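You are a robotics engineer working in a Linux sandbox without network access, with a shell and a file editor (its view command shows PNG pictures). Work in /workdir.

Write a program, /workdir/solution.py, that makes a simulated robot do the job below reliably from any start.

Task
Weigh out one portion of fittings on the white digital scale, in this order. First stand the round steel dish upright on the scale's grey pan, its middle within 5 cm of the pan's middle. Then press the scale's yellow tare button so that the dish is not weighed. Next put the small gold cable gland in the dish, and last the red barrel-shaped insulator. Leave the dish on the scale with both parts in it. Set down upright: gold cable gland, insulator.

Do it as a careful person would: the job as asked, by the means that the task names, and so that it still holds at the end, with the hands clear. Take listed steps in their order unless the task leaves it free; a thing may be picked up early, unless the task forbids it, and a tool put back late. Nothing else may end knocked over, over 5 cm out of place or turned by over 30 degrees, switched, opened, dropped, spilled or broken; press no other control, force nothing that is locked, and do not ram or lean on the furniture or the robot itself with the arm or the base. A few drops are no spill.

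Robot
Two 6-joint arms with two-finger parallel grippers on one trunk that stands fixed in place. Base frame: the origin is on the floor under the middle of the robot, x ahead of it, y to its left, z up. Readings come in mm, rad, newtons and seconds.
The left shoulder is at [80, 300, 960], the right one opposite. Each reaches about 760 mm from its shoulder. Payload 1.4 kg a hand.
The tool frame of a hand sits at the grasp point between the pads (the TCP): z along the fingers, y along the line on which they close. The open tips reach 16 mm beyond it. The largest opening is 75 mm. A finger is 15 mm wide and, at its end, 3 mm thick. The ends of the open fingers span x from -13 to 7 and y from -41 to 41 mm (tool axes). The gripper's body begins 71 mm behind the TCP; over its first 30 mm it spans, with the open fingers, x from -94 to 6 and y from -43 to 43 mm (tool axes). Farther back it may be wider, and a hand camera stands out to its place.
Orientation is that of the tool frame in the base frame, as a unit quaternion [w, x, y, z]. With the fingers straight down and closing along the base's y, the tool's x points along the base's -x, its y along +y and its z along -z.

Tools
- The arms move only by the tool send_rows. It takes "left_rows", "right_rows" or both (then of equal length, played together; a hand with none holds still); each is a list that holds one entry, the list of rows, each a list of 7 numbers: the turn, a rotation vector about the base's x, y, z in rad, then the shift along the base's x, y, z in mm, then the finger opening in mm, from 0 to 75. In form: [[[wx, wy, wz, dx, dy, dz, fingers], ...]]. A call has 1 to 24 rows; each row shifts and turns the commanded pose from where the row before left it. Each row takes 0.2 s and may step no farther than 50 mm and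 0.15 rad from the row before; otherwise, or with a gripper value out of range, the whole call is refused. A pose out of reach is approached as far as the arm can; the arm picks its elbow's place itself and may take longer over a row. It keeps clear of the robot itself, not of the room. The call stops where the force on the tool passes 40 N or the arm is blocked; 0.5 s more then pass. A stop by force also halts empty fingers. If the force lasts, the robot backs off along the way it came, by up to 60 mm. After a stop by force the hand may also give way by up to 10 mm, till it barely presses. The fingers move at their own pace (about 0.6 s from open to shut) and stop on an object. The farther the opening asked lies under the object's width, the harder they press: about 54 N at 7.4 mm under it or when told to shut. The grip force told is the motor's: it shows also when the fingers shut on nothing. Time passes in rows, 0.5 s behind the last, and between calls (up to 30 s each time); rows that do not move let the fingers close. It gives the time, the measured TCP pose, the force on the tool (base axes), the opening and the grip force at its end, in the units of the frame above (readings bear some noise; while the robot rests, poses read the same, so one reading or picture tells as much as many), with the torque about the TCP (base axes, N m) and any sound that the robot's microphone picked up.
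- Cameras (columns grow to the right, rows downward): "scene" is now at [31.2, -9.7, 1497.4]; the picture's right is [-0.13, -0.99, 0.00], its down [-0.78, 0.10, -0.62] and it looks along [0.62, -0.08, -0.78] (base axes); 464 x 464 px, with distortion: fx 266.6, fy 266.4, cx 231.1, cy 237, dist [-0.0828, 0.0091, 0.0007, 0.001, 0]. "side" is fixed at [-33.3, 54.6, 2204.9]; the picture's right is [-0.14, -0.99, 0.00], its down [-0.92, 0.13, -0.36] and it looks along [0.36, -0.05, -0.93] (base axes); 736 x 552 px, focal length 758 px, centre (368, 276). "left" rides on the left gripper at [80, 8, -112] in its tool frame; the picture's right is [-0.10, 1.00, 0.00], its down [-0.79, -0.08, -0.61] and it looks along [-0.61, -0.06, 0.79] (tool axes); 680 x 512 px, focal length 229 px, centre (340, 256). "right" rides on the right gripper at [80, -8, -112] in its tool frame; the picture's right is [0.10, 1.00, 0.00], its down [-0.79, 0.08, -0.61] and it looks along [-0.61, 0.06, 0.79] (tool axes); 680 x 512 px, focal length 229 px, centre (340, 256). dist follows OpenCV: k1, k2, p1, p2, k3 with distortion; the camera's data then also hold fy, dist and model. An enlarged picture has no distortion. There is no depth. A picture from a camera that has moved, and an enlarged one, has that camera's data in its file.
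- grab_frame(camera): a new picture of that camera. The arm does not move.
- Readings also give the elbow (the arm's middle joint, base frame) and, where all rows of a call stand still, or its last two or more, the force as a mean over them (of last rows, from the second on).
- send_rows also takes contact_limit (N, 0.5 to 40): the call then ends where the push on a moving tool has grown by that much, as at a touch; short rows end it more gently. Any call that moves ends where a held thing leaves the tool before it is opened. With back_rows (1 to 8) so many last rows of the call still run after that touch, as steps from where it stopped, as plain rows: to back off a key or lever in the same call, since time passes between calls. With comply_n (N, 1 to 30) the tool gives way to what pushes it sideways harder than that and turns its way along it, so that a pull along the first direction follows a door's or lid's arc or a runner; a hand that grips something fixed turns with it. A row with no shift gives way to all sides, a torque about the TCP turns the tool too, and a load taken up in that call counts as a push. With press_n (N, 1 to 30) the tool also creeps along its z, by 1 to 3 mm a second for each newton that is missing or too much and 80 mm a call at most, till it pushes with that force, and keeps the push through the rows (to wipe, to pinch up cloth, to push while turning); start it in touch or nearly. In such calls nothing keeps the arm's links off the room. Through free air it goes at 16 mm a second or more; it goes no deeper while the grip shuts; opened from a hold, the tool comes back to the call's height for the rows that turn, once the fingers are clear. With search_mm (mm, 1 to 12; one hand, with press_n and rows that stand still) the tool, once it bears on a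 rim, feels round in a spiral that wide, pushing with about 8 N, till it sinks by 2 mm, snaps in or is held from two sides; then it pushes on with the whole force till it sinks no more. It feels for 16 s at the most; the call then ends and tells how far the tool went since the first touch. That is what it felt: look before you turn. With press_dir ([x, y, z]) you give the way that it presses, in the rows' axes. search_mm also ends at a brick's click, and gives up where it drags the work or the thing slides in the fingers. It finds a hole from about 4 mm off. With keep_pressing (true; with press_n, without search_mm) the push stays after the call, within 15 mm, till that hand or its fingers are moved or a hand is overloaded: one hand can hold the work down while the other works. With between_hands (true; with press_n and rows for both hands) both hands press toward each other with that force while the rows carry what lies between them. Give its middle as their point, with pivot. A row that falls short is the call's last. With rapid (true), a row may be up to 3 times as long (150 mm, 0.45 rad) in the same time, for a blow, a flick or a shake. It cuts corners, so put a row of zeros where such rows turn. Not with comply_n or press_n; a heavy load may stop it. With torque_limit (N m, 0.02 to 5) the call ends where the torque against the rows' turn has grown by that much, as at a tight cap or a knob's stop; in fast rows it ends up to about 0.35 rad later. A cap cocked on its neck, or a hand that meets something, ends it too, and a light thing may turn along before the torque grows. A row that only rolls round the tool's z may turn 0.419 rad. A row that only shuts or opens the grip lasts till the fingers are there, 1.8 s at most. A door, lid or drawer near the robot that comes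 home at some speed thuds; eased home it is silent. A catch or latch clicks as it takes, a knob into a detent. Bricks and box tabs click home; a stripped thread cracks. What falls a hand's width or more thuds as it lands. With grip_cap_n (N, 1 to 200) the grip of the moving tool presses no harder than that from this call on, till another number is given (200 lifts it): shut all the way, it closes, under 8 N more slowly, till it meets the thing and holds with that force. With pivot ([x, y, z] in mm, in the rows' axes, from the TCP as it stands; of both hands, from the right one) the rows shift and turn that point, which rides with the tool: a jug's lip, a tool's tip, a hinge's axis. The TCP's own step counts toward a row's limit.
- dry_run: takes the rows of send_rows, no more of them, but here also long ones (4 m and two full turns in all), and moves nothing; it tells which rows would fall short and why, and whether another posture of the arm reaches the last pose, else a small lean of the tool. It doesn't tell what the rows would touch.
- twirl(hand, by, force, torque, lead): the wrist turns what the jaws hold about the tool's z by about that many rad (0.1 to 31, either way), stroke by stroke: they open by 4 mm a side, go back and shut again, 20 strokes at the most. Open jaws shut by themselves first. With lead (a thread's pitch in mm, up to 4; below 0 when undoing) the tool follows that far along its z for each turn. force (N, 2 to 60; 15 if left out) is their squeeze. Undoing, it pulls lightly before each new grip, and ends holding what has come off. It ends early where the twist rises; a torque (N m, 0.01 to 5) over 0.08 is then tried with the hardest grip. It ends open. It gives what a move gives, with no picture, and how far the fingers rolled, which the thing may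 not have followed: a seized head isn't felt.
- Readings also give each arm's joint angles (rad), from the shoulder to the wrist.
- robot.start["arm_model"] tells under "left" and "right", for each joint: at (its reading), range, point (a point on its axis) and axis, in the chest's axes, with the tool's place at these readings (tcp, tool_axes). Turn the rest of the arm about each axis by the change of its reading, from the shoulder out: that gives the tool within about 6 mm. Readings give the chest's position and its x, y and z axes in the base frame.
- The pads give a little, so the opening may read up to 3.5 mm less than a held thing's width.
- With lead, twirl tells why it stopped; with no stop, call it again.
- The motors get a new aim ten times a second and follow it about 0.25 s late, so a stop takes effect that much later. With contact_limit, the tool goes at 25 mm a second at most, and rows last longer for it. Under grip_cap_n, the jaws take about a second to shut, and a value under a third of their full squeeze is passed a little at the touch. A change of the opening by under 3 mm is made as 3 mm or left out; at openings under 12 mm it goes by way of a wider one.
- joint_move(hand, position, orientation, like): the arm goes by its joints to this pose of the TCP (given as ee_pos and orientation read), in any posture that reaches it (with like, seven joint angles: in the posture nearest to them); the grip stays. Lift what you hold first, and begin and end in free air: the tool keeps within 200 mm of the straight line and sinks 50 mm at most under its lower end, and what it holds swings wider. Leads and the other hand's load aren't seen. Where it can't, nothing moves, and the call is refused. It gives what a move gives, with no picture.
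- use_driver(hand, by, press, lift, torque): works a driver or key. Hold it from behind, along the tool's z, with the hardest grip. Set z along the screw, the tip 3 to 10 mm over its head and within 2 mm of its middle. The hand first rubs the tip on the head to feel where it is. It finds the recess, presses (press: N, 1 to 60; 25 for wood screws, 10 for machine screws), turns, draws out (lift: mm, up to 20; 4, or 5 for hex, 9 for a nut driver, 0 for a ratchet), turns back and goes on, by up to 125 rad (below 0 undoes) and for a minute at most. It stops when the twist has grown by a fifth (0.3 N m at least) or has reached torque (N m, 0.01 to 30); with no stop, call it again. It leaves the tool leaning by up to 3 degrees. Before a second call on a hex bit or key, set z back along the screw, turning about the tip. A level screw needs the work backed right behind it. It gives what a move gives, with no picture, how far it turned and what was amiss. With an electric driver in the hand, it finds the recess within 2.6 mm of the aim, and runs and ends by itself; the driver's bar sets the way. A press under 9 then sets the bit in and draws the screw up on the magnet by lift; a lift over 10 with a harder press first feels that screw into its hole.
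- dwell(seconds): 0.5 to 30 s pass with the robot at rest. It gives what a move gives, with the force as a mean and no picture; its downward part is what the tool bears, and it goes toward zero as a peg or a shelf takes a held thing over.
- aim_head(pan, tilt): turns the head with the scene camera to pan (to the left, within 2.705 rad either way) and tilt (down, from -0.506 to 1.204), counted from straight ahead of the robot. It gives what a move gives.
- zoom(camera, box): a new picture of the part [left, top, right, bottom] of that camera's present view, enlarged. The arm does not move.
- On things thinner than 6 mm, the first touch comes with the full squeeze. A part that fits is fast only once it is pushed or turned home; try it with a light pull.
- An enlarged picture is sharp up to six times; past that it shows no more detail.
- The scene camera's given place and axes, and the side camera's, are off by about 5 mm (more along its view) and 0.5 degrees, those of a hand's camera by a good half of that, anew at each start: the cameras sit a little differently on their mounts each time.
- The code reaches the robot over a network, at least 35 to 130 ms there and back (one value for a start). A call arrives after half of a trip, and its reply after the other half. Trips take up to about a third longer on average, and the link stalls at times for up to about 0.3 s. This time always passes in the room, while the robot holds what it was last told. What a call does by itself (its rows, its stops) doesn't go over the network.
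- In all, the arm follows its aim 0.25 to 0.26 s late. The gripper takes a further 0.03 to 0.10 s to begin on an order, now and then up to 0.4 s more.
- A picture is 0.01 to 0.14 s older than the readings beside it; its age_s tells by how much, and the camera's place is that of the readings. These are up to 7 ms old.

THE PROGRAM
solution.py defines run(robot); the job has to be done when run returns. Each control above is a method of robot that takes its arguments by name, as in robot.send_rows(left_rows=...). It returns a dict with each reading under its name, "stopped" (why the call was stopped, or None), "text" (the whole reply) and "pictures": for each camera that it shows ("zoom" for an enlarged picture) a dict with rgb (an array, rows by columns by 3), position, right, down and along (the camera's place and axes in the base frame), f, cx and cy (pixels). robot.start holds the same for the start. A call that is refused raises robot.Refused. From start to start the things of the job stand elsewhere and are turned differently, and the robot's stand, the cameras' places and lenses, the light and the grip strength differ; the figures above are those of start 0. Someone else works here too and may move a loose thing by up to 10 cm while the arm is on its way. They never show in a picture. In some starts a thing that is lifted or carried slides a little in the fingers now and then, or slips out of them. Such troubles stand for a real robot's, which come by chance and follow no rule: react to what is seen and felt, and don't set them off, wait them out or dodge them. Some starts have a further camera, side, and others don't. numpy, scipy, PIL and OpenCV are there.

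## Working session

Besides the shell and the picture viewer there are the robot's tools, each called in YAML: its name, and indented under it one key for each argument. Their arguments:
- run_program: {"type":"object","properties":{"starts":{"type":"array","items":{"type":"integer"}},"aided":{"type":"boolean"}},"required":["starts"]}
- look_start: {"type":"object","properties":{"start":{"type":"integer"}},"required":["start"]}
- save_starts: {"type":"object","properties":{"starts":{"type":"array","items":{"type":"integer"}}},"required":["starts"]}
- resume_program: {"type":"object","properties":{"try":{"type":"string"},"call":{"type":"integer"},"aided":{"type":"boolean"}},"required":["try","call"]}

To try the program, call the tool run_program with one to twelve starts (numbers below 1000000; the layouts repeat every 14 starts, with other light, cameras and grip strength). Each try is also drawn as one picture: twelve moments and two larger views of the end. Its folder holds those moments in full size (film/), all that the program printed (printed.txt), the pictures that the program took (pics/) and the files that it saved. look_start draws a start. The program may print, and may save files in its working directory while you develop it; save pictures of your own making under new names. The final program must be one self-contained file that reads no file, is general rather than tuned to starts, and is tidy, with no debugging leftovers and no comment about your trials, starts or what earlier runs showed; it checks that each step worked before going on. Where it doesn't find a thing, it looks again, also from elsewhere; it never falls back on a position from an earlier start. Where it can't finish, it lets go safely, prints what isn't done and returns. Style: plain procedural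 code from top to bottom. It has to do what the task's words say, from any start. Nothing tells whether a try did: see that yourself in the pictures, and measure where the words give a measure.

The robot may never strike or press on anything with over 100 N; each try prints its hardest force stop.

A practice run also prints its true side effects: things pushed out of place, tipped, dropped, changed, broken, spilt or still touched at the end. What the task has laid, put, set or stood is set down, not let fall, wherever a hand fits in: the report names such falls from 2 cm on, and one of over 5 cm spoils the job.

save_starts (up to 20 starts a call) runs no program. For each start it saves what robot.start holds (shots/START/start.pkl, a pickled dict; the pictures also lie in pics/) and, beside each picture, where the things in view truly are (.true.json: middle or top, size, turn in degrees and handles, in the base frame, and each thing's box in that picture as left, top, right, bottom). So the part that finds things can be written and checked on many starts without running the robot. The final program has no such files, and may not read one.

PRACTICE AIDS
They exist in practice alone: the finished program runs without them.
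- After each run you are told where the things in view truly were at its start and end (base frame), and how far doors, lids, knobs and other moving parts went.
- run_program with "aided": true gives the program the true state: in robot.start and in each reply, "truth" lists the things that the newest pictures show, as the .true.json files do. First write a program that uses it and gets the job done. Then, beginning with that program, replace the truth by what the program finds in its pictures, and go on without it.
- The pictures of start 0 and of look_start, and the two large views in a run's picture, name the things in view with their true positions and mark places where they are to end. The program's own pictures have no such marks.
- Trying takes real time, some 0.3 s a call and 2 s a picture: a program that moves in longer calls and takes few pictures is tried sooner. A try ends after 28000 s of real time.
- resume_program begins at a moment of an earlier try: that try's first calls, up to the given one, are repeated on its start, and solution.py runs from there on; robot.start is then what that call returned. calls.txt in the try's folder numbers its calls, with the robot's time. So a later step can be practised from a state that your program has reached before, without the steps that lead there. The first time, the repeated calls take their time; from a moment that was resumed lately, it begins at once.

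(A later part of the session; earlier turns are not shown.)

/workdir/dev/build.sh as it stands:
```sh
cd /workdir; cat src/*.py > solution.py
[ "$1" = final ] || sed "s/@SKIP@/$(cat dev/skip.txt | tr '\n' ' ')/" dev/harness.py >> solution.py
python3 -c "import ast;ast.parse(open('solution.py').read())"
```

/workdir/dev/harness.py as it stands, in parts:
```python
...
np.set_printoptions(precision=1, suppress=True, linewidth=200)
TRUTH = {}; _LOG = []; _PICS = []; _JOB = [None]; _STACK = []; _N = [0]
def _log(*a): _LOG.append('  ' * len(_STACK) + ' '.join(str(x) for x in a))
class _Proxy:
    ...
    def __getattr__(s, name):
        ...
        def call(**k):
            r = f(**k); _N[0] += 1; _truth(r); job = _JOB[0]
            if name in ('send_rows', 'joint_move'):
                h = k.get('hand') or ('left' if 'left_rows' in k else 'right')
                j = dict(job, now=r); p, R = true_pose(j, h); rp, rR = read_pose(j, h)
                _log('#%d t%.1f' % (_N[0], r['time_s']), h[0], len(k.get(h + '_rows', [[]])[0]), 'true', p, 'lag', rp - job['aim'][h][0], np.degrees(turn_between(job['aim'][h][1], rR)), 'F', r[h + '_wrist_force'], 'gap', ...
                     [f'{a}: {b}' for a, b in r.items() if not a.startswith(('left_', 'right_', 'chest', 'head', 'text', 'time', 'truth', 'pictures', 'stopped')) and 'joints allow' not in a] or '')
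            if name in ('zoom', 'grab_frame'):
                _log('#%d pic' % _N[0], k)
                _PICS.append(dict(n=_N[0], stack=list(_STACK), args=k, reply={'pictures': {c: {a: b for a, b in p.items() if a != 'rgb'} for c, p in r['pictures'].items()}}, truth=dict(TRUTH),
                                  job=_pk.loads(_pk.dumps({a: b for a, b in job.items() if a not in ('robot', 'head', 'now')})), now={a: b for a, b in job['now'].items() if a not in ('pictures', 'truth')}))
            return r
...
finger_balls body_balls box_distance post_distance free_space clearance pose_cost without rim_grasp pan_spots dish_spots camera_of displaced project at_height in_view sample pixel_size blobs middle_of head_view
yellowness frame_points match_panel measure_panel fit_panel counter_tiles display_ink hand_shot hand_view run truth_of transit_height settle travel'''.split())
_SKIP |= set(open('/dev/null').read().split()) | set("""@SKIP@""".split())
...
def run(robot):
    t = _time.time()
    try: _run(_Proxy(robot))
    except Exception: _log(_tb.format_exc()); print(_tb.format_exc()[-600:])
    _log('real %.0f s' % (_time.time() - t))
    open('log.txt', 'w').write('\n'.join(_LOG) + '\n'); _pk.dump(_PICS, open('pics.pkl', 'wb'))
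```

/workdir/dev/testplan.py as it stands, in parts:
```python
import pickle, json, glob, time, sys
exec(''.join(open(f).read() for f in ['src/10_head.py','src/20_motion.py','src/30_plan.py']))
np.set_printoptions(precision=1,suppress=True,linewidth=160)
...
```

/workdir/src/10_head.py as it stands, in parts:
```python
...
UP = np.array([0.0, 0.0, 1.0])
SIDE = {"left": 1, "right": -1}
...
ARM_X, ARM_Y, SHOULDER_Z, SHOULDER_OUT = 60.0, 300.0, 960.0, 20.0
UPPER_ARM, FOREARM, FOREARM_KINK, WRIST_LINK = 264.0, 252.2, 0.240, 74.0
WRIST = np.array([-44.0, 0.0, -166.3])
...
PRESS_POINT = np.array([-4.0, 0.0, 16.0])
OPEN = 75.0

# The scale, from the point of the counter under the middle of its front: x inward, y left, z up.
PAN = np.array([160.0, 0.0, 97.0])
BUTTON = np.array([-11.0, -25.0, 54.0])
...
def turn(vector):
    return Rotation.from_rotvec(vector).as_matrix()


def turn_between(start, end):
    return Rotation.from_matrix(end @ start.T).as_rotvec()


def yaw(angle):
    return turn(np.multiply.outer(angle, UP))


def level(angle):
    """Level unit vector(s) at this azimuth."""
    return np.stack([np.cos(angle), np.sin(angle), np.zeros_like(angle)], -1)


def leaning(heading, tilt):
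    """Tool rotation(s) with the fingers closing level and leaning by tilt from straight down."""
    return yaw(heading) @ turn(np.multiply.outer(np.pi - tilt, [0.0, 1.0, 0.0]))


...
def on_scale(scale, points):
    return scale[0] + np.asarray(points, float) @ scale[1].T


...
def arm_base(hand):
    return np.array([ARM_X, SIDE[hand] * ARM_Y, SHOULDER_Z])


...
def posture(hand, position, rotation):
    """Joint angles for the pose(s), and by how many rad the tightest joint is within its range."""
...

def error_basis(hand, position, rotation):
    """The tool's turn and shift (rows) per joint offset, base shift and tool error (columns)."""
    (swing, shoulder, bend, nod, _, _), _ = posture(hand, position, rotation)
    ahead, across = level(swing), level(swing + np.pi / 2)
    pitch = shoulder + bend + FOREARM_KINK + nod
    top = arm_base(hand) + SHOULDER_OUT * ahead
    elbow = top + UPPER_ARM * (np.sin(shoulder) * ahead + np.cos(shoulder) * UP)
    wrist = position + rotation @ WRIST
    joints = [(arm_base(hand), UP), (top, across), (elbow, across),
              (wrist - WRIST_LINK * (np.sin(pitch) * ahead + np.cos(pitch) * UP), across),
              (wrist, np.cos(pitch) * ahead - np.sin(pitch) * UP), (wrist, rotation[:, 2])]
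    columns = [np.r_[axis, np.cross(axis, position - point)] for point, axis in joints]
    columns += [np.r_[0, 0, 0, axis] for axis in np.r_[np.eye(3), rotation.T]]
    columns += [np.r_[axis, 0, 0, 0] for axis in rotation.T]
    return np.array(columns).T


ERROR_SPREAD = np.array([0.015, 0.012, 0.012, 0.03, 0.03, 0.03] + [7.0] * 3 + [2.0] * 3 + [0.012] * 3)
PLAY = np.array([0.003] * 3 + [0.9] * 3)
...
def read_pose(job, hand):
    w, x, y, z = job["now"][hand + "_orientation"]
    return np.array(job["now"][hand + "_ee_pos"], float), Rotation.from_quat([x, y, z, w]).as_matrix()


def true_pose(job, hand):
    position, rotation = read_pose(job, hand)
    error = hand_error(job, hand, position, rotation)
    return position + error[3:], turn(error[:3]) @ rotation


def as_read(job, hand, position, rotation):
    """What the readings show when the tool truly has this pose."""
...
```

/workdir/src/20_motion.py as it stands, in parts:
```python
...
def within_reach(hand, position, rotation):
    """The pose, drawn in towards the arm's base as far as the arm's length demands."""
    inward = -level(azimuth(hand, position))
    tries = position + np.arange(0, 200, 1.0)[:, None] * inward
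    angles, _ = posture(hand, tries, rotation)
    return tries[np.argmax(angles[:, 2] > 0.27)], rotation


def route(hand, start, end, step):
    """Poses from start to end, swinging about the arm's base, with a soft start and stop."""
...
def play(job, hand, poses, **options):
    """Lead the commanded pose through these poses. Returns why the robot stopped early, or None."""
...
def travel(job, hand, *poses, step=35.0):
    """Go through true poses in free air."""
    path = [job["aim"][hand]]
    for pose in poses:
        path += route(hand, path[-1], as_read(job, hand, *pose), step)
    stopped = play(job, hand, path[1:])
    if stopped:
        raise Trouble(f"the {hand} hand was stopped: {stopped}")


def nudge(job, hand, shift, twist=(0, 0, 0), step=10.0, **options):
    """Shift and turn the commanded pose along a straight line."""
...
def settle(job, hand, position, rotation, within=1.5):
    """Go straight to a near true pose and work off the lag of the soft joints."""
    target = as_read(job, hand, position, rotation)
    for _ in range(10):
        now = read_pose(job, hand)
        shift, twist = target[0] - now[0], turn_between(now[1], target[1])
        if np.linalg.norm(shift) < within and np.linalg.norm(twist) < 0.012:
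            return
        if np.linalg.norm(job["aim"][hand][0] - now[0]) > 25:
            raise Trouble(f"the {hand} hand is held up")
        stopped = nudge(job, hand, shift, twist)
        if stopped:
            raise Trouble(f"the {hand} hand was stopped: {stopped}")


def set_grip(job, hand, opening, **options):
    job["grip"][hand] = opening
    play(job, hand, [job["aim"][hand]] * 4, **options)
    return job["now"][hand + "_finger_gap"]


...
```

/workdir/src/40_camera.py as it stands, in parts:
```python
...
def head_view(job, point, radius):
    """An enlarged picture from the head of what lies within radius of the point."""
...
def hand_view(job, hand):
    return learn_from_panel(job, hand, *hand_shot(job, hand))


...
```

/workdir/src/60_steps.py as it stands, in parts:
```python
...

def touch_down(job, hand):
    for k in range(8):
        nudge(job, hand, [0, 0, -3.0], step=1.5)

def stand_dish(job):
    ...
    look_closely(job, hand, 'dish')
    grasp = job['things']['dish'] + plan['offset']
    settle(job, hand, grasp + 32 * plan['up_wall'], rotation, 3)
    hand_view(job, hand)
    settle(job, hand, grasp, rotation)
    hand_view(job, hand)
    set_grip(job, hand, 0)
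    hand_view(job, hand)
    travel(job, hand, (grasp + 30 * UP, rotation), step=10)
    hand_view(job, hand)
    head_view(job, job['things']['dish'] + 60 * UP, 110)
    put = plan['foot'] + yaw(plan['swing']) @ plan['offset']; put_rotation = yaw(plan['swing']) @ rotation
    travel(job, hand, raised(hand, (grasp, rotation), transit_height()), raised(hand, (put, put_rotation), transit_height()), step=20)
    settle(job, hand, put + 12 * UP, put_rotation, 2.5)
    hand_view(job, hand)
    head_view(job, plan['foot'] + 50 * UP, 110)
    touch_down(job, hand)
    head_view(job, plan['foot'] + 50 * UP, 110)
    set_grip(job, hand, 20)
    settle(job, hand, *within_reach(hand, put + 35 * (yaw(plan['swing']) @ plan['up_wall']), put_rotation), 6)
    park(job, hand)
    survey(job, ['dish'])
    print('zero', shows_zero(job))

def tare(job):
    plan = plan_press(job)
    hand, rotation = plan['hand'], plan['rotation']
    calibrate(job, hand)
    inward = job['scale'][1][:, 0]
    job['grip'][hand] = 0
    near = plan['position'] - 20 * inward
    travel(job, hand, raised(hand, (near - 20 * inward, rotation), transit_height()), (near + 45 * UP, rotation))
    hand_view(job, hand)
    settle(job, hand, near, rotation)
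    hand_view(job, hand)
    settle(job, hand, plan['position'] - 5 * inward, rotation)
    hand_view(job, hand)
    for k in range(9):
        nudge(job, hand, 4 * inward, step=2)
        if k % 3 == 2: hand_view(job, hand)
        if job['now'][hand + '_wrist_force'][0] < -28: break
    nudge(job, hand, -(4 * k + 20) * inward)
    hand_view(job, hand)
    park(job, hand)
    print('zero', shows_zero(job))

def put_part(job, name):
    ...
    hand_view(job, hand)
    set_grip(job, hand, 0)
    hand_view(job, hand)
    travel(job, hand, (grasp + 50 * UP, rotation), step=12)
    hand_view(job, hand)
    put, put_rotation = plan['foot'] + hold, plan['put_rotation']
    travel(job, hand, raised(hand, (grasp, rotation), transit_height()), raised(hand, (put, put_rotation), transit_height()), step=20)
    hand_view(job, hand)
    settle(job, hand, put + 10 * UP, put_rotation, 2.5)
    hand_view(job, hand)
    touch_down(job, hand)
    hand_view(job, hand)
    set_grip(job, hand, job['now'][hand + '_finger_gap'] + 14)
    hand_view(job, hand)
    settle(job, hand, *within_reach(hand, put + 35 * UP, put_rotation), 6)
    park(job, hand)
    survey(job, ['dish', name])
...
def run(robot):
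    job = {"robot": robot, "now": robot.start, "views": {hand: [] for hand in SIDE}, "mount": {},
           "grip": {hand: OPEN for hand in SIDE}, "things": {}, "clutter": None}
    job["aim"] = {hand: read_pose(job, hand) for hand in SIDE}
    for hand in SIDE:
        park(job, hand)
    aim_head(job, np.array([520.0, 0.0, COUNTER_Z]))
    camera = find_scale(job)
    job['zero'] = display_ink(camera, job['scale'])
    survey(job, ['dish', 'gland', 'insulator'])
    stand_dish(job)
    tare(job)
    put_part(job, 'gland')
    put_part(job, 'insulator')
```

```bash
cd /workdir && export OMP_NUM_THREADS=1 OPENBLAS_NUM_THREADS=1 && python3 - <<'EOF'
import re
s=open('src/10_head.py').read()
s=s.replace('''OPEN = 75.0
''','''OPEN = 75.0
JOINT_STIFFNESS = np.array([80.0, 80.0, 80.0, 10.0, 10.0, 10.0]) * 1000
''')
s=s.replace('''def error_basis(hand''','''def pose_from(hand, angles):
    swing, shoulder, bend, nod, sideways, roll = angles
    pitches = np.cumsum([shoulder, bend, FOREARM_KINK + nod])
    links = np.array([UPPER_ARM, FOREARM, WRIST_LINK])
    wrist = arm_base(hand) + (SHOULDER_OUT + links @ np.sin(pitches)) * level(swing) + links @ np.cos(pitches) * UP
    rotation = yaw(swing) @ turn([0, pitches[2], 0]) @ turn([sideways, 0, 0]) @ yaw(roll)
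    return wrist - rotation @ WRIST, rotation


def error_basis(hand''')
s=s.replace('''ERROR_SPREAD =''','''def braced(hand, pose, force, point=(0, 0, 0)):
    """The command under which the soft joints hold this pose and exert a force at a point (in tool axes)."""
    torques = np.r_[np.cross(pose[1] @ point, force), force] @ error_basis(hand, *pose)[:, :6]
    return pose_from(hand, posture(hand, *pose)[0] + torques / JOINT_STIFFNESS)


ERROR_SPREAD =''')
open('src/10_head.py','w').write(s)

s=open('src/20_motion.py').read()
s=s.replace('''        path += route(hand, path[-1], as_read(job, hand, *pose), step)
''','''        target = within_reach(hand, *as_read(job, hand, *pose))
        path += route(hand, path[-1], braced(hand, target, *job["load"][hand]), step)
''')
s=s.replace('''        if np.linalg.norm(job["aim"][hand][0] - now[0]) > 25:
''','''        if np.linalg.norm(job["aim"][hand][0] - braced(hand, now, *job["load"][hand])[0]) > 30:
''')
open('src/20_motion.py','w').write(s)

s=open('dev/harness.py').read()
s=s.replace("_PICS = [];","_PICS = []; _MOVES = [];")
s=s.replace("                _log('#%d t%.1f'","                _MOVES.append(dict(n=_N[0], hand=h, aim=job['aim'][h], load=job['load'][h], true=(p, R), stack=list(_STACK), now={a: b for a, b in r.items() if a not in ('pictures', 'truth', 'text')}, truth=dict(TRUTH)))\n                _log('#%d t%.1f'")
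s=s.replace("_pk.dump(_PICS, open('pics.pkl', 'wb'))","_pk.dump(_PICS, open('pics.pkl', 'wb')); _pk.dump(_MOVES, open('moves.pkl', 'wb'))")
s=s.replace("settle travel'''","settle travel pose_from braced'''")
open('dev/harness.py','w').write(s)

s=open('src/60_steps.py').read()
s=s.replace('''def touch_down(job, hand):
    for k in range(8):
        nudge(job, hand, [0, 0, -3.0], step=1.5)
''','''NO_LOAD = np.zeros(3), np.zeros(3)

def touch_down(job, hand):
    pose = read_pose(job, hand)
    force, point = job['load'][hand]
    for k in range(6):
        lower = pose[0] - 5 * UP * min(1, k + 1), pose[1]
        play(job, hand, [braced(hand, lower, force - (force[2] + 3) * UP * (k + s) / 6, point) for s in (0.5, 1)])
    job['load'][hand] = NO_LOAD
    relax(job, hand)

def relax(job, hand):
    now = read_pose(job, hand)
    nudge(job, hand, now[0] - job['aim'][hand][0], turn_between(job['aim'][hand][1], now[1]))
''')
s=s.replace('''    travel(job, hand, (grasp + 30 * UP, rotation), step=10)
    hand_view(job, hand)
    head_view(job, job['things']['dish'] + 60 * UP, 110)
''','''    job['load'][hand] = 2.5 * UP, rotation.T @ (18 * UP - plan['offset'])
    travel(job, hand, (grasp + 30 * UP, rotation), step=10)
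    hand_view(job, hand)
    travel(job, hand, (grasp + 80 * UP, rotation), step=10)
    travel(job, hand, (grasp + 40 * UP, rotation), step=10)
    hand_view(job, hand)
''')
s=s.replace('''    settle(job, hand, put + 12 * UP, put_rotation, 2.5)
    hand_view(job, hand)
    head_view(job, plan['foot'] + 50 * UP, 110)
    touch_down(job, hand)
    head_view(job, plan['foot'] + 50 * UP, 110)
    set_grip(job, hand, 20)
''','''    settle(job, hand, put + 15 * UP, put_rotation, 3)
    hand_view(job, hand)
    settle(job, hand, put + 5 * UP, put_rotation, 2.5)
    hand_view(job, hand)
    touch_down(job, hand)
    hand_view(job, hand)
    set_grip(job, hand, 20)
    hand_view(job, hand)
''')
s=s.replace('''    for k in range(9):
        nudge(job, hand, 4 * inward, step=2)
        if k % 3 == 2: hand_view(job, hand)
        if job['now'][hand + '_wrist_force'][0] < -28: break
    nudge(job, hand, -(4 * k + 20) * inward)
''','''    pose = as_read(job, hand, plan['position'] + 2 * inward, rotation)
    for force in (0, 2, 4, 6, 8, 11, 14):
        play(job, hand, [braced(hand, pose, force * inward, PRESS_POINT)])
        hand_view(job, hand)
        _log('button', TRUTH['counting scale tare button']['now'], TRUTH['counting scale']['centre'], 'tip', true_pose(job, hand)[0] + true_pose(job, hand)[1] @ PRESS_POINT - on_scale(job['scale'], BUTTON))
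        if abs(true_pose(job, hand)[0][2] - plan['position'][2]) > 9: break
    play(job, hand, [braced(hand, pose, f * inward, PRESS_POINT) for f in np.linspace(force, 0, 5)])
    nudge(job, hand, -20 * inward)
''')
s=s.replace("settle(job, hand, put + 10 * UP, put_rotation, 2.5)","settle(job, hand, put + 15 * UP, put_rotation, 3)\n    hand_view(job, hand)\n    settle(job, hand, put + 5 * UP, put_rotation, 2)")
s=s.replace('"clutter": None}','"clutter": None, "load": {hand: NO_LOAD for hand in SIDE}}')
open('src/60_steps.py','w').write(s)
EOF
bash dev/build.sh && python3 - <<'EOF'
import glob
exec(''.join(open(f).read() for f in sorted(glob.glob('/workdir/src/*.py'))))
p=np.array([600,-120,1000.]);R=leaning(0.4,0.9)@yaw(0.3)
q,_=posture('right',p,R);print(q,pose_from('right',q)[0],abs(pose_from('right',q)[1]-R).max())
for F in ([0,0,2.5],[10,0,0],[0,5,0]):
    b=braced('right',(p,R),np.array(F,float)); print(b[0]-p,np.degrees(turn_between(R,b[1])))
EOF
```

```text
[ 0.27653437  0.54521173  1.03830979  0.42179507 -0.09661868  0.22301263] [ 600. -120. 1000.] 2.220446049250313e-16
[ 7.84084325  3.02529188 21.55623453] [ 1.33372319 -3.76941181  0.09803285]
[ 39.87553971 -14.22834692  37.07811248] [  0.55102763 -11.34687461  -4.09459724]
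[-7.45849723 31.81775461  6.71018313] [ 3.87892673 -0.2991367   4.66029365]
```

run_program:
  starts: [1]
  aided: true

```text
start 1: the program ran to its end; ended at 238 s after 230 calls; force stops 0; side effects: none; picture: runs/006_start1/film.png
truly, at the start (base frame, mm): steel parts dish middle [507.0, 110.0, 881.0], turned -62.0 degrees; counting scale pan top [685.0, -157.0, 957.0], turned -90.0 degrees; counting scale tare button middle [519.0, -182.0, 914.0], slid to -0.0 (shut 0.0, open 4.0); gold cable gland middle [474.0, -177.0, 877.0], turned -157.0 degrees; parts dish top [507.0, 110.0, 874.0], turned -62.0 degrees; busbar insulator middle [440.0, -107.0, 880.0], turned -157.0 degrees; article dial middle [515.0, -252.0, 892.0], turned to 0.0 degrees (shut 0.0, open 120.0); terminal block middle [465.0, -420.0, 885.0], turned -90.0 degrees; terminal block middle [465.0, -470.0, 885.0], turned -90.0 degrees; terminal block middle [465.0, -520.0, 885.0], turned -90.0 degrees; store counter second drawer middle [588.0, -425.0, 735.0], slid to 0.0 (shut 0.0, open 360.0); terminal block middle [465.0, -570.0, 885.0], turned -90.0 degrees; counting scale middle [675.0, -157.0, 908.0], turned -90.0 degrees; store counter first drawer middle [588.0, 525.0, 735.0], slid to 0.0 (shut 0.0, open 360.0); booking dial middle [785.0, 330.0, 898.0], turned to -0.0 degrees (shut 0.0, open 120.0); ticket printer print button middle [675.0, -600.0, 966.0], slid to -0.0 (shut 0.0, open 4.0)
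truly, at the end (base frame, mm): steel parts dish middle [650.0, -163.0, 978.0], turned -84.0 degrees; counting scale pan top [685.0, -157.0, 957.0], turned -90.0 degrees; counting scale tare button middle [519.0, -182.0, 914.0], slid to -0.0 (shut 0.0, open 4.0); gold cable gland middle [656.0, -131.0, 988.0], turned -165.0 degrees; parts dish top [650.0, -163.0, 971.0], turned -84.0 degrees; busbar insulator middle [632.0, -179.0, 991.0], turned -161.0 degrees; terminal block middle [465.0, -420.0, 885.0], turned -90.0 degrees; terminal block middle [465.0, -470.0, 885.0], turned -90.0 degrees; terminal block middle [465.0, -520.0, 885.0], turned -90.0 degrees; terminal block middle [465.0, -570.0, 885.0], turned -90.0 degrees; article dial middle [515.0, -252.0, 892.0], turned to 0.0 degrees (shut 0.0, open 120.0); white-tab relay middle [465.0, -637.0, 888.0], turned -90.0 degrees; white-tab relay middle [465.0, -692.0, 888.0], turned -90.0 degrees; white-tab relay middle [465.0, -747.0, 888.0], turned -90.0 degrees; ticket printer print button middle [675.0, -600.0, 966.0], slid to -0.0 (shut 0.0, open 4.0); store counter second drawer middle [588.0, -425.0, 735.0], slid to 0.0 (shut 0.0, open 360.0)
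truly, parts that move: counting scale tare button slides from 0 (shut) to 4 (open) mm: -0 at the start, -0 to 4 on the way, -0 at the end; article dial turns from 0 (shut) to 120 (open) degrees: 0 at the start, 0 to 0 on the way, 0 at the end; store counter second drawer slides from 0 (shut) to 360 (open) mm: 0 at the start, 0 to 0 on the way, 0 at the end; store counter first drawer slides from 0 (shut) to 360 (open) mm: 0 at the start, 0 to 0 on the way, 0 at the end; booking dial turns from 0 (shut) to 120 (open) degrees: -0 at the start, -0 to -0 on the way, -0 at the end; ticket printer print button slides from 0 (shut) to 4 (open) mm: -0 at the start, -0 to -0 on the way, -0 at the end
zero False
zero True
zero False
zero False
```

```bash
cd /workdir && grep -v -E "learn_from|pic \{|^ *< views . model" runs/006_start1/log.txt | cut -c1-150 | sed -n '22,200p'
```

```text
  #29 t38.1 r 4 true [447.1 134.8 899.1] lag [0.9 1.6 9.6] [ 0.3 -0.4  0.1] F [-0.4, -0.2, 2.4] gap 30.4 0.1   
  #30 t38.8 r 1 true [448.9 133.7 896.8] lag [0.7 1.9 9.1] [ 0.4 -0.5  0. ] F [-0.4, 0.3, 0.7] gap 30.4 0.1   
  > set_grip right
    #33 t41.4 r 4 true [449.1 133.2 895.3] lag [0.9 1.4 7.6] [ 0.4 -0.4 -0. ] F [-1.3, -0.7, 1.4] gap 2.6 51.7   
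  < set_grip 2.60
  #36 t45.3 r 11 true [446.6 130.7 910.2] lag [-11.7  -9.7 -42.6] [-4.2  5.1  0. ] F [-0.4, -0.8, -4.9] gap 2.6 51.5   
  #39 t48.5 r 8 true [447.6 133.  960.4] lag [ -9.8  -6.1 -42.6] [-4.   4.9  0.1] F [0.5, 0.0, -5.9] gap 2.6 51.7   
  #40 t50.4 r 7 true [447.4 133.6 939.7] lag [-10.8  -6.7 -23. ] [-2.9  4.1  0.2] F [-3.7, -5.5, -1.7] gap 2.6 51.9   
  #43 t56.9 r 24 true [ 570.6  -22.1 1035.2] lag [-49.4 100.4 -36. ] [-1.4  6.3  7.8] F [11.8, 6.8, 2.1] gap 2.6 52.1   
  #44 t59.4 r 10 true [ 611.6 -119.7 1034.4] lag [ -7.6   2.1 -36.8] [-0.8  6.4  0.1] F [8.8, 4.2, 1.2] gap 2.6 52.2   
  #45 t60.6 r 3 true [ 608.1 -124.2 1008.3] lag [ -9.8   0.2 -37.9] [-0.8  7.2  0. ] F [12.2, 4.1, 1.4] gap 2.6 51.8   
  #46 t61.3 r 1 true [ 609.8 -123.1 1009.1] lag [-10.4  -0.5 -38.1] [-1.   6.9  0. ] F [5.1, 1.6, -2.4] gap 2.6 52.1   
  #49 t63.1 r 1 true [ 611.  -123.  1005.4] lag [ -9.9  -1.1 -32. ] [-0.9  6.2  0.1] F [8.7, 2.2, 0.7] gap 2.6 51.8   
  #50 t63.9 r 1 true [ 611.  -123.2 1001.1] lag [ -9.3  -1.9 -30.2] [-0.7  5.8  0.1] F [0.4, 0.5, 0.0] gap 2.6 52.1   
  > touch_down right
    #53 t65.9 r 2 true [ 608.1 -123.   995.4] lag [ -9.3  -1.2 -17.7] [-0.4  4.2 -0.1] F [0.5, -0.2, -0.9] gap 2.6 51.9   
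    #54 t66.8 r 2 true [ 606.4 -121.2  991.7] lag [ -7.2   1.2 -11.8] [-0.1  3.   0.3] F [-2.7, -0.6, -0.9] gap 2.6 52.5   
    #55 t67.8 r 2 true [ 606.3 -121.7  991.5] lag [-3.2  1.2 -2.5] [0.2 1.2 0.2] F [-1.6, -0.4, -0.5] gap 2.6 52.3   
    #56 t68.7 r 2 true [ 606.3 -121.5  990.6] lag [1.1 2.1 5.9] [ 0.3 -0.7  0.2] F [2.5, 0.3, 3.2] gap 2.6 51.9   
    #57 t69.7 r 2 true [ 606.2 -121.7  990.4] lag [ 5.5  2.4 14.8] [ 0.7 -2.5  0.4] F [4.6, 2.2, 3.7] gap 2.6 52.3   
    #58 t70.7 r 2 true [ 606.  -121.7  989.6] lag [10.1  3.3 23. ] [ 0.8 -4.1  0.4] F [-7.3, -1.5, -0.6] gap 2.6 52.1   
    > relax right
      #59 t71.8 r 3 true [ 606.2 -121.5  990.9] lag [0.2 0.2 1.3] [-0.1 -0.   0.1] F [-7.0, -1.5, -2.8] gap 2.6 52.1   
  > set_grip right
    #62 t74.5 r 4 true [ 606.5 -120.9  991.4] lag [0.4 0.7 1.8] [ 0.1 -0.2  0.1] F [-2.8, -1.6, -0.6] gap 19.5 0.1   
  < set_grip 19.50
  #65 t76.9 r 4 true [ 603.  -115.7 1017.2] lag [ 1.7 -1.1 -8.3] [-0.2  0.8  0.1] F [0.1, -0.9, -2.3] gap 19.5 0.0   
  #66 t77.8 r 2 true [ 601.8 -114.1 1023.9] lag [  1.7  -1.3 -11.7] [-0.5  1.5 -0.1] F [9.7, 2.6, 1.7] gap 19.5 0.1   
  #67 t78.6 r 1 true [ 601.9 -113.3 1028.3] lag [  1.6  -0.7 -10.6] [-0.4  1.6 -0.2] F [3.0, 1.1, 0.0] gap 19.5 0.1   
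  > park right
    #68 t83.9 r 24 true [ 391.2 -386.6 1065.9] lag [97.9 27.7 -3.1] [-5.5 -0.2 17.6] F [4.0, 0.4, 2.3] gap 19.5 0.2   
    #69 t86.6 r 11 true [ 298.3 -413.1 1071.2] lag [4.2 0.  1.3] [-0.3 -0.3  0.4] F [1.0, -0.2, 1.3] gap 19.5 0.1   
  > survey
  > shows_zero
  < shows_zero False
> tare
  > plan_press
  < plan_press {cost: 1.11, hand: right, rotation: R(hd 0 tilt 56), position: [ 505.5 -185.   919.6]}
  > calibrate right
  #75 t92.2 r 24 true [ 483.8 -183.9  981.5] lag [-1.9  1.  16.8] [ 0.3 -0.4 -0. ] F [2.2, 3.3, 2.4] gap 0.0 40.2   
  #76 t93.0 r 1 true [ 487.4 -184.3  968.4] lag [1.8 0.7 3.7] [ 0.3 -0.1 -0.2] F [-0.2, 0.8, 1.7] gap 0.0 39.9   
  #79 t95.6 r 5 true [ 486.7 -185.6  921.4] lag [3.  0.2 5.5] [ 0.3 -0.4  0.1] F [-0.6, 1.0, 4.9] gap 0.0 39.9   
  #80 t96.5 r 1 true [ 485.3 -186.   918.3] lag [ 2.8 -0.8  4.2] [ 0.5 -0.3  0.2] F [-1.1, -0.4, -0.3] gap 0.0 40.1   
  #81 t97.2 r 1 true [ 484.3 -185.4  918.2] lag [ 1.6 -1.1  2.7] [ 0.2 -0.1  0.1] F [-1.7, -1.3, -1.0] gap 0.0 40.0   
  #82 t98.0 r 1 true [ 485.2 -185.4  918.7] lag [ 1.3 -1.4  1.8] [ 0.1 -0.1 -0. ] F [-1.7, -1.4, 0.4] gap 0.0 39.7   
  #85 t100.0 r 2 true [ 498.1 -183.2  918.4] lag [-1.2  0.5  0.5] [ 0.1 -0.4 -0.2] F [-4.5, -1.1, 0.3] gap 0.0 40.2   
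  #86 t100.8 r 1 true [ 500.8 -184.8  920.9] lag [-1.   0.7  1.7] [ 0.4 -0.6 -0. ] F [-3.9, -1.3, -0.5] gap 0.0 40.4   
  #89 t102.6 r 1 true [ 502.2 -184.6  914. ] lag [-5.2  0.5 -5.8] [-0.1  1.2  0.4] F [-5.4, -1.8, 0.3] gap 0.0 40.1   
  button 0.7 [675.0, -157.0, 908.0] tip [-3.4  0.7 -5.9]
  #92 t104.5 r 1 true [ 504.  -184.3  916.3] lag [-10.8  -0.  -12.2] [-0.9  2.8  0.8] F [-6.4, -1.6, -1.2] gap 0.0 40.2   
  button 2.2 [675.0, -157.0, 908.0] tip [-1.7  1.  -3.7]
  #95 t106.4 r 1 true [ 506.1 -183.5  918.4] lag [-15.6   0.2 -19.2] [-1.3  4.6  1.1] F [-3.8, -0.2, 1.1] gap 0.0 40.0   ['heard: click']
  button 4.0 [675.0, -157.0, 908.0] tip [ 0.4  1.8 -1.5]
  #98 t108.3 r 1 true [ 506.4 -183.8  918.4] lag [-21.9  -0.4 -28.4] [-1.9  6.7  1.5] F [-10.8, -0.8, -2.3] gap 0.0 40.0   
  < views 10 model [ 3.5  1.9 -3.2] [ 4.1 -3.4 -7.1] last [ 3.5  2.1 -3. ] [ 3.4 -2.2 -8.1]
  button 4.0 [675.0, -157.0, 908.0] tip [ 0.7  1.6 -1.5]
  #101 t110.1 r 1 true [ 506.5 -183.9  919. ] lag [-28.2  -0.6 -37.3] [-2.5  8.9  1.8] F [-11.6, -1.6, -0.6] gap 0.0 39.9   
  < views 11 model [ 3.5  1.9 -3.2] [ 4.  -3.2 -7.3] last [ 3.5  2.1 -2.9] [ 2.8 -2.1 -8.4]
  button 4.0 [675.0, -157.0, 908.0] tip [ 0.8  1.3 -0.8]
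  #104 t112.0 r 1 true [ 507.2 -183.7  919.4] lag [-36.4  -0.3 -51.6] [-3.4 11.9  2.4] F [-14.6, -0.8, 0.4] gap 0.0 39.8   
  < views 12 model [ 3.6  2.  -3.1] [ 3.8 -3.1 -7.4] last [ 3.6  2.3 -2.9] [ 2.5 -1.8 -8.7]
  button 4.0 [675.0, -157.0, 908.0] tip [ 1.4  1.5 -0.4]
  #107 t113.9 r 1 true [ 507.4 -183.7  919.7] lag [-44.3   0.2 -66.4] [-4.3 15.2  2.9] F [-19.5, -2.8, -1.6] gap 0.0 40.1   
  < views 13 model [ 3.6  2.  -3.1] [ 3.6 -2.9 -7.6] last [ 3.6  2.5 -2.9] [ 1.9 -1.3 -9.3]
  button 4.0 [675.0, -157.0, 908.0] tip [ 1.7  1.5 -0. ]
  #110 t116.6 r 5 true [ 501.9 -184.3  913.9] lag [-4.6 -0.7 -5. ] [-0.1  1.4  0.4] F [-0.9, 0.9, 1.2] gap 0.0 40.3   
  #111 t117.5 r 2 true [ 486.7 -185.8  914.4] lag [ 0.1 -1.8 -4.7] [-0.4  0.9  0.2] F [5.7, 2.0, 0.1] gap 0.0 39.8   
  < views 14 model [ 3.5  1.9 -3.2] [ 3.7 -3.5 -7.2] last [ 3.5  1.8 -3.4] [ 4.8 -5.6 -7.3]
  > park right
    #114 t124.0 r 24 true [ 318.1 -404.9 1071.3] lag [24.2  8.2  1.6] [-0.4 -1.4  2.2] F [3.2, 1.0, 3.9] gap 0.0 40.5   
    #115 t125.3 r 4 true [ 296.6 -413.9 1072.1] lag [ 2.5 -0.9  2.2] [-0.3 -0.6  0.1] F [-0.6, -0.2, -0.5] gap 0.0 40.4   
  > shows_zero
  < shows_zero True
> put_part gland
  > survey
  > plan_part gland
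  < plan_part {cost: 6.65, hand: right, opening: 52.00, foot: [ 662.5 -133.7  971. ], rotation: R(hd 16 tilt 52), put_rotation: R(hd 15 tilt 52)}
  > calibrate right
  #121 t131.1 r 24 true [ 481.  -181.3 1012.4] lag [-0.2 -1.3 72.2] [ 0.1  0.  -0.3] F [0.8, 0.7, 2.9] gap 51.5 0.1   
  #122 t132.3 r 3 true [ 482.5 -180.3  945.7] lag [ 1.5 -0.3  5.7] [ 0.1 -0.2 -0.2] F [0.1, -0.3, 2.4] gap 51.5 0.1   
  > look_closely right gland
    < views 15 model [ 3.2  3.2 -3.4] [ 2.9 -4.4 -7.2] last [ 3.1  3.1 -3.8] [ 3.6 -6.2 -6.6]
  #125 t134.7 r 4 true [ 480.6 -181.   908.6] lag [ 1.  -1.2  4.3] [ 0.3 -0.1 -0.3] F [1.1, -0.6, 2.2] gap 51.5 0.1   
  < views 16 model [ 3.2  3.2 -3.5] [ 2.9 -4.7 -7.3] last [ 3.1  3.  -3.8] [ 3.6 -6.4 -6.9]
  #128 t137.0 r 3 true [ 480.7 -179.5  884.7] lag [ 0.8 -0.7  4. ] [ 0.1 -0.1 -0.2] F [0.2, -0.9, 2.2] gap 51.5 0.0   
  < views 16 model [ 3.2  3.2 -3.5] [ 2.8 -4.8 -7.5] last [ 3.1  3.  -3.8] [ 3.6 -6.4 -6.9]
  > set_grip right
    #131 t139.7 r 4 true [ 480.7 -180.1  884.1] lag [ 0.7 -1.3  3.4] [ 0.1 -0.3 -0.1] F [-1.2, -0.5, 1.9] gap 23.4 51.8   
  < set_grip 23.40
  < views 17 model [ 3.2  3.2 -3.5] [ 2.9 -4.9 -7.5] last [ 3.1  2.7 -3.9] [ 3.6 -6.3 -7.3]
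  #134 t142.7 r 7 true [ 477.2 -181.4  924.3] lag [ -3.7  -1.2 -10.9] [-0.7  1.6  0.3] F [0.5, -0.6, -3.6] gap 23.4 51.3   
  < views 18 model [ 3.   3.2 -3.6] [ 2.9 -5.1 -6.9] last [ 3.   3.3 -3.8] [ 3.2 -6.2 -7.2]
  #137 t149.2 r 24 true [ 654.2 -134.2 1045.6] lag [-1.5  1.4  0.5] [-0.3  0.4 -0.1] F [-9.1, -1.5, -4.4] gap 23.4 51.9   
  < views 18 model [ 3.2  3.1 -3.5] [ 1.6 -2.7 -9. ] last [ 3.   3.3 -3.8] [ 3.2 -6.2 -7.2]
  #140 t151.6 r 4 true [ 663.1 -134.3  998.3] lag [ -0.8   0.8 -12.4] [-0.7  2.2 -0.3] F [8.1, 2.9, 2.5] gap 23.4 52.0   
  #141 t152.7 r 2 true [ 662.4 -133.9 1005.3] lag [ -0.8   0.7 -18.1] [-0.7  2.4 -0.1] F [-7.9, -2.5, -4.8] gap 23.4 52.2   
  #142 t153.4 r 1 true [ 663.4 -133.4 1018.2] lag [  0.    0.9 -10.7] [-0.3  1.6  0.1] F [-4.0, -0.8, -3.1] gap 23.1 52.0   
  #143 t154.1 r 1 true [ 662.2 -134.8 1014.2] lag [-0.3 -0.2 -7.4] [-0.2  1.3 -0.1] F [7.9, 2.2, 1.6] gap 23.1 52.0   
  #144 t155.1 r 1 true [ 661.3 -133.3 1010.2] lag [-1.6  0.2 -8.3] [-0.2  1.2 -0. ] F [11.9, 3.4, 2.4] gap 23.1 52.1   
  < views 18 model [ 3.2  3.2 -3.5] [ 1.7 -2.6 -9. ] last [ 3.   3.3 -3.8] [ 3.2 -6.2 -7.2]
  #147 t156.9 r 1 true [ 661.4 -133.7  997.8] lag [ -2.6   0.4 -12.2] [-0.6  1.9 -0.1] F [6.2, 0.8, 1.1] gap 23.1 51.8   
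  #148 t157.6 r 1 true [ 663.5 -133.9  999. ] lag [ -1.6   0.1 -14.1] [-0.5  1.9 -0.2] F [11.4, 3.4, 3.0] gap 23.1 52.2   
  #149 t158.4 r 1 true [ 662.7 -133.1 1001.9] lag [ -1.5   0.8 -13.2] [-0.5  1.8 -0.1] F [-8.5, -2.4, -5.0] gap 23.1 52.0   
  < views 18 model [ 3.2  3.2 -3.5] [ 1.7 -2.6 -9. ] last [ 3.   3.3 -3.8] [ 3.2 -6.2 -7.2]
  > touch_down right
    #152 t160.4 r 2 true [ 661.2 -133.   995.2] lag [0.2 0.8 2.7] [-0.  -0.1 -0.1] F [0.7, 0.1, 1.0] gap 23.1 52.0   
    #153 t161.3 r 2 true [ 660.9 -132.9  994.8] lag [1.6 1.3 7. ] [ 0.3 -0.8  0.1] F [-4.6, -0.9, -0.4] gap 23.1 51.7   
    #154 t162.3 r 2 true [ 661.9 -132.8  994.4] lag [ 4.3  1.9 11.4] [ 0.6 -1.8 -0. ] F [-7.7, -2.3, -0.3] gap 23.1 52.4   
    #155 t163.4 r 2 true [ 661.5 -132.3  994.1] lag [ 5.7  2.9 15.8] [ 0.7 -2.5  0.1] F [-12.1, -4.5, -3.1] gap 23.1 51.4   
    #156 t164.3 r 2 true [ 661.7 -132.9  994.2] lag [ 7.7  2.8 20.6] [ 0.9 -3.4 -0.1] F [-0.2, 0.2, 2.1] gap 23.1 51.7   
    #157 t165.3 r 2 true [ 661.4 -133.6  993.7] lag [ 9.3  2.6 24.7] [ 1.3 -4.3 -0.1] F [-7.6, -2.0, -0.6] gap 23.1 52.0   
    > relax right
      #158 t166.4 r 3 true [ 661.8 -132.9  995.1] lag [0.4 0.7 1.4] [ 0.  -0.3  0. ] F [-5.8, -2.4, -2.0] gap 23.1 51.7   
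  < views 18 model [ 3.2  3.2 -3.5] [ 1.6 -2.6 -8.9] last [ 3.   3.3 -3.8] [ 3.2 -6.2 -7.2]
  > set_grip right
    #161 t169.1 r 4 true [ 661.8 -133.   995.1] lag [0.4 0.6 1.4] [ 0.  -0.3  0. ] F [-2.5, -0.9, -0.4] gap 37.2 0.0   
  < set_grip 37.20
  < views 18 model [ 3.2  3.2 -3.5] [ 1.6 -2.6 -8.9] last [ 3.   3.3 -3.8] [ 3.2 -6.2 -7.2]
  #164 t171.5 r 4 true [ 662.9 -133.6 1034.3] lag [0.8 0.7 4.7] [ 0.2 -0.4  0. ] F [8.9, 2.4, 3.5] gap 37.2 0.0   
  > park right
    #165 t176.8 r 24 true [ 410.7 -391.2 1065.1] lag [117.3  22.   -3.6] [-0.5 -2.  11.3] F [3.8, -2.0, 0.5] gap 37.2 0.1   
    #166 t179.8 r 12 true [ 297.5 -413.  1072.5] lag [3.4 0.1 2.6] [-0.2 -0.6  0.3] F [1.5, 0.6, 2.7] gap 37.2 0.1   
  > survey
  > shows_zero
  < shows_zero False
> put_part insulator
  > survey
  > plan_part insulator
  < plan_part {cost: 3.64, hand: right, opening: 66.00, foot: [ 637.  -181.9  971. ], rotation: R(hd 26 tilt 48), put_rotation: R(hd 22 tilt 48)}
  > calibrate right
  #177 t185.8 r 24 true [ 444.5 -114.3 1041.8] lag [ -2.2  -4.1 101.4] [-0.4  0.7 -0.3] F [-2.5, -1.2, -2.0] gap 66.3 0.0   
  #178 t187.6 r 6 true [ 448.3 -110.2  944.8] lag [1.6 0.  4.8] [ 0.3 -0.2 -0.2] F [2.1, 1.5, 2.1] gap 66.3 0.0   
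  > look_closely right insulator
    < views 19 model [ 2.3  3.6 -3.8] [ 2.4 -7.3 -6.4] last [ 2.1  3.7 -4. ] [ 2.6 -7.6 -6.1]
  #181 t190.1 r 4 true [ 446.7 -110.5  909.6] lag [ 1.7 -0.5  4.3] [ 0.5 -0.4 -0.3] F [0.4, -0.6, 2.5] gap 66.3 0.1   
  < views 20 model [ 2.3  3.6 -3.8] [ 2.7 -7.7 -6.4] last [ 2.1  3.7 -3.9] [ 3.4 -8.7 -5.9]
  #184 t192.3 r 3 true [ 447.9 -109.4  885. ] lag [2.9 0.3 4.2] [ 0.1 -0.  -0.2] F [-0.4, -0.4, 1.2] gap 66.3 0.0   
  #185 t193.1 r 1 true [ 446.6 -110.1  882.2] lag [2.9 0.5 1.4] [-0.1  0.2 -0.1] F [1.0, 0.5, 2.9] gap 66.3 0.0   
  #186 t193.8 r 1 true [ 445.7 -110.6  881.7] lag [ 1.9  0.2 -2. ] [-0.2  0.5 -0. ] F [5.1, 1.9, -1.1] gap 66.3 0.1   
  #187 t194.5 r 1 true [ 445.4 -110.1  881.6] lag [ 0.6  0.4 -5.4] [-0.2  0.6  0.2] F [1.6, 0.4, -1.2] gap 66.3 0.0   
  #188 t195.3 r 1 true [ 445.4 -110.7  882.7] lag [-0.7 -0.  -7.8] [-0.1  0.7 -0. ] F [1.8, 0.6, -2.2] gap 66.3 0.1   
  #189 t196.1 r 1 true [ 445.8 -111.1  884.4] lag [-1.7 -0.9 -8.4] [-0.2  0.9 -0.2] F [-1.7, 0.0, -4.0] gap 66.3 0.1   
  < views 20 model [ 2.2  3.6 -3.8] [ 2.7 -7.8 -6.4] last [ 2.1  3.7 -3.9] [ 3.4 -8.7 -5.9]
  > set_grip right
    #192 t198.8 r 4 true [ 445.9 -111.1  885.1] lag [-1.6 -0.9 -7.7] [-0.2  0.9 -0.2] F [-0.6, -0.3, -0.2] gap 35.9 51.6   
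  < set_grip 35.90
  < views 20 model [ 2.2  3.6 -3.8] [ 2.7 -7.7 -6.4] last [ 2.1  3.7 -3.9] [ 3.4 -8.7 -5.9]
  #195 t201.6 r 6 true [ 444.2 -111.9  922.3] lag [ -2.4  -1.6 -13.1] [-0.8  1.7 -0. ] F [0.3, 0.0, -3.6] gap 35.9 51.6   
  < views 20 model [ 2.1  3.5 -3.9] [ 2.6 -7.8 -5.9] last [ 2.1  3.7 -3.9] [ 3.4 -8.7 -5.9]
  #198 t208.1 r 24 true [ 575.7 -148.7 1042.3] lag [-61.3  34.6  -3.3] [0.  0.8 1.2] F [-8.3, -1.2, -5.1] gap 35.9 52.1   
  #199 t210.4 r 9 true [ 634.2 -179.8 1044.3] lag [-2.8  2.1 -0.9] [-0.2  0.7 -0.3] F [-8.6, -1.6, -4.4] gap 35.9 51.6   
  < views 20 model [ 2.9  3.6 -3.8] [ 2.2 -3.3 -7.2] last [ 2.1  3.7 -3.9] [ 3.4 -8.7 -5.9]
  #202 t212.9 r 4 true [ 638.5 -183.2  997.4] lag [ -1.3   0.9 -14.7] [-0.2  2.3 -0.5] F [13.7, 2.8, 2.4] gap 35.9 52.2   
  #203 t213.9 r 2 true [ 637.1 -181.9 1009.2] lag [ -1.2   0.9 -16.6] [-0.4  2.4 -0.1] F [0.5, 0.4, -1.8] gap 35.9 52.1   
  < views 20 model [ 2.9  3.7 -3.8] [ 2.3 -3.3 -7.3] last [ 2.1  3.7 -3.9] [ 3.4 -8.7 -5.9]
  #206 t215.7 r 1 true [ 636.6 -182.9 1002.9] lag [ -1.6   0.  -14.6] [-0.5  2.4 -0.2] F [3.8, 1.5, 0.1] gap 35.9 51.7   
  #207 t216.4 r 1 true [ 637.5 -182.9 1000. ] lag [ -1.2  -1.  -15.6] [-0.5  2.1 -0.2] F [-1.5, 0.8, -2.3] gap 35.9 52.4   
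  < views 20 model [ 3.   3.7 -3.7] [ 2.3 -3.3 -7.4] last [ 2.1  3.7 -3.9] [ 3.4 -8.7 -5.9]
  > touch_down right
    #210 t218.5 r 2 true [ 639.6 -181.4  995.6] lag [3.8 0.8 5.1] [ 0.2 -1.1  0. ] F [2.7, -0.2, 0.5] gap 35.9 52.1   
    #211 t219.4 r 2 true [ 639.5 -181.2  995.4] lag [5.5 1.4 9.1] [ 0.4 -2.   0.1] F [2.2, -0.6, 2.3] gap 35.9 51.8   
    #212 t220.3 r 2 true [ 638.4 -181.7  995.1] lag [ 6.2  1.3 12.9] [ 0.5 -2.5  0.1] F [-1.8, 0.2, 1.4] gap 35.9 52.0   
    #213 t221.3 r 2 true [ 638.4 -182.2  994.7] lag [ 8.   1.2 16.7] [ 0.8 -3.2  0.1] F [-5.7, -1.4, -0.5] gap 35.9 52.1   
    #214 t222.2 r 2 true [ 638.3 -181.4  994.7] lag [ 9.8  2.4 20.8] [ 0.7 -3.9  0.2] F [-0.7, 0.3, 1.8] gap 35.9 52.1   
    #215 t223.2 r 2 true [ 637.6 -181.5  994.2] lag [11.   2.8 24.4] [ 0.9 -4.6  0.1] F [-4.9, -1.0, -0.2] gap 35.9 52.2   
    > relax right
      #216 t224.5 r 3 true [ 637.7 -180.8  995.9] lag [0.1 0.7 1.7] [ 0.  -0.1  0. ] F [8.0, 1.4, 2.9] gap 35.9 51.9   
  < views 20 model [ 3.   3.7 -3.7] [ 2.3 -3.3 -7.4] last [ 2.1  3.7 -3.9] [ 3.4 -8.7 -5.9]
  > set_grip right
    #219 t227.1 r 4 true [ 637.7 -180.8  995.6] lag [0.1 0.7 1.4] [ 0.1 -0.1  0.2] F [2.7, -0.2, 2.0] gap 49.9 0.1   
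  < set_grip 49.90
  < views 20 model [ 3.   3.7 -3.7] [ 2.3 -3.3 -7.4] last [ 2.1  3.7 -3.9] [ 3.4 -8.7 -5.9]
  #222 t229.6 r 4 true [ 637.3 -181.9 1031.7] lag [0.3 0.7 2.1] [ 0.2 -0.4  0.2] F [-9.7, -2.0, -4.9] gap 49.9 0.1   
  > park right
    #223 t235.0 r 24 true [ 370.  -403.2 1066.7] lag [76.6 10.4 -2.7] [-0.3 -0.9  9.6] F [3.8, -2.4, 4.6] gap 49.9 0.0   
    #224 t237.3 r 9 true [ 296.5 -413.5 1071.3] lag [ 2.4 -0.5  1.3] [ 0.2 -0.1  0.3] F [2.3, 0.6, 2.5] gap 49.9 0.0   
  > survey
  > shows_zero
  < shows_zero False
```

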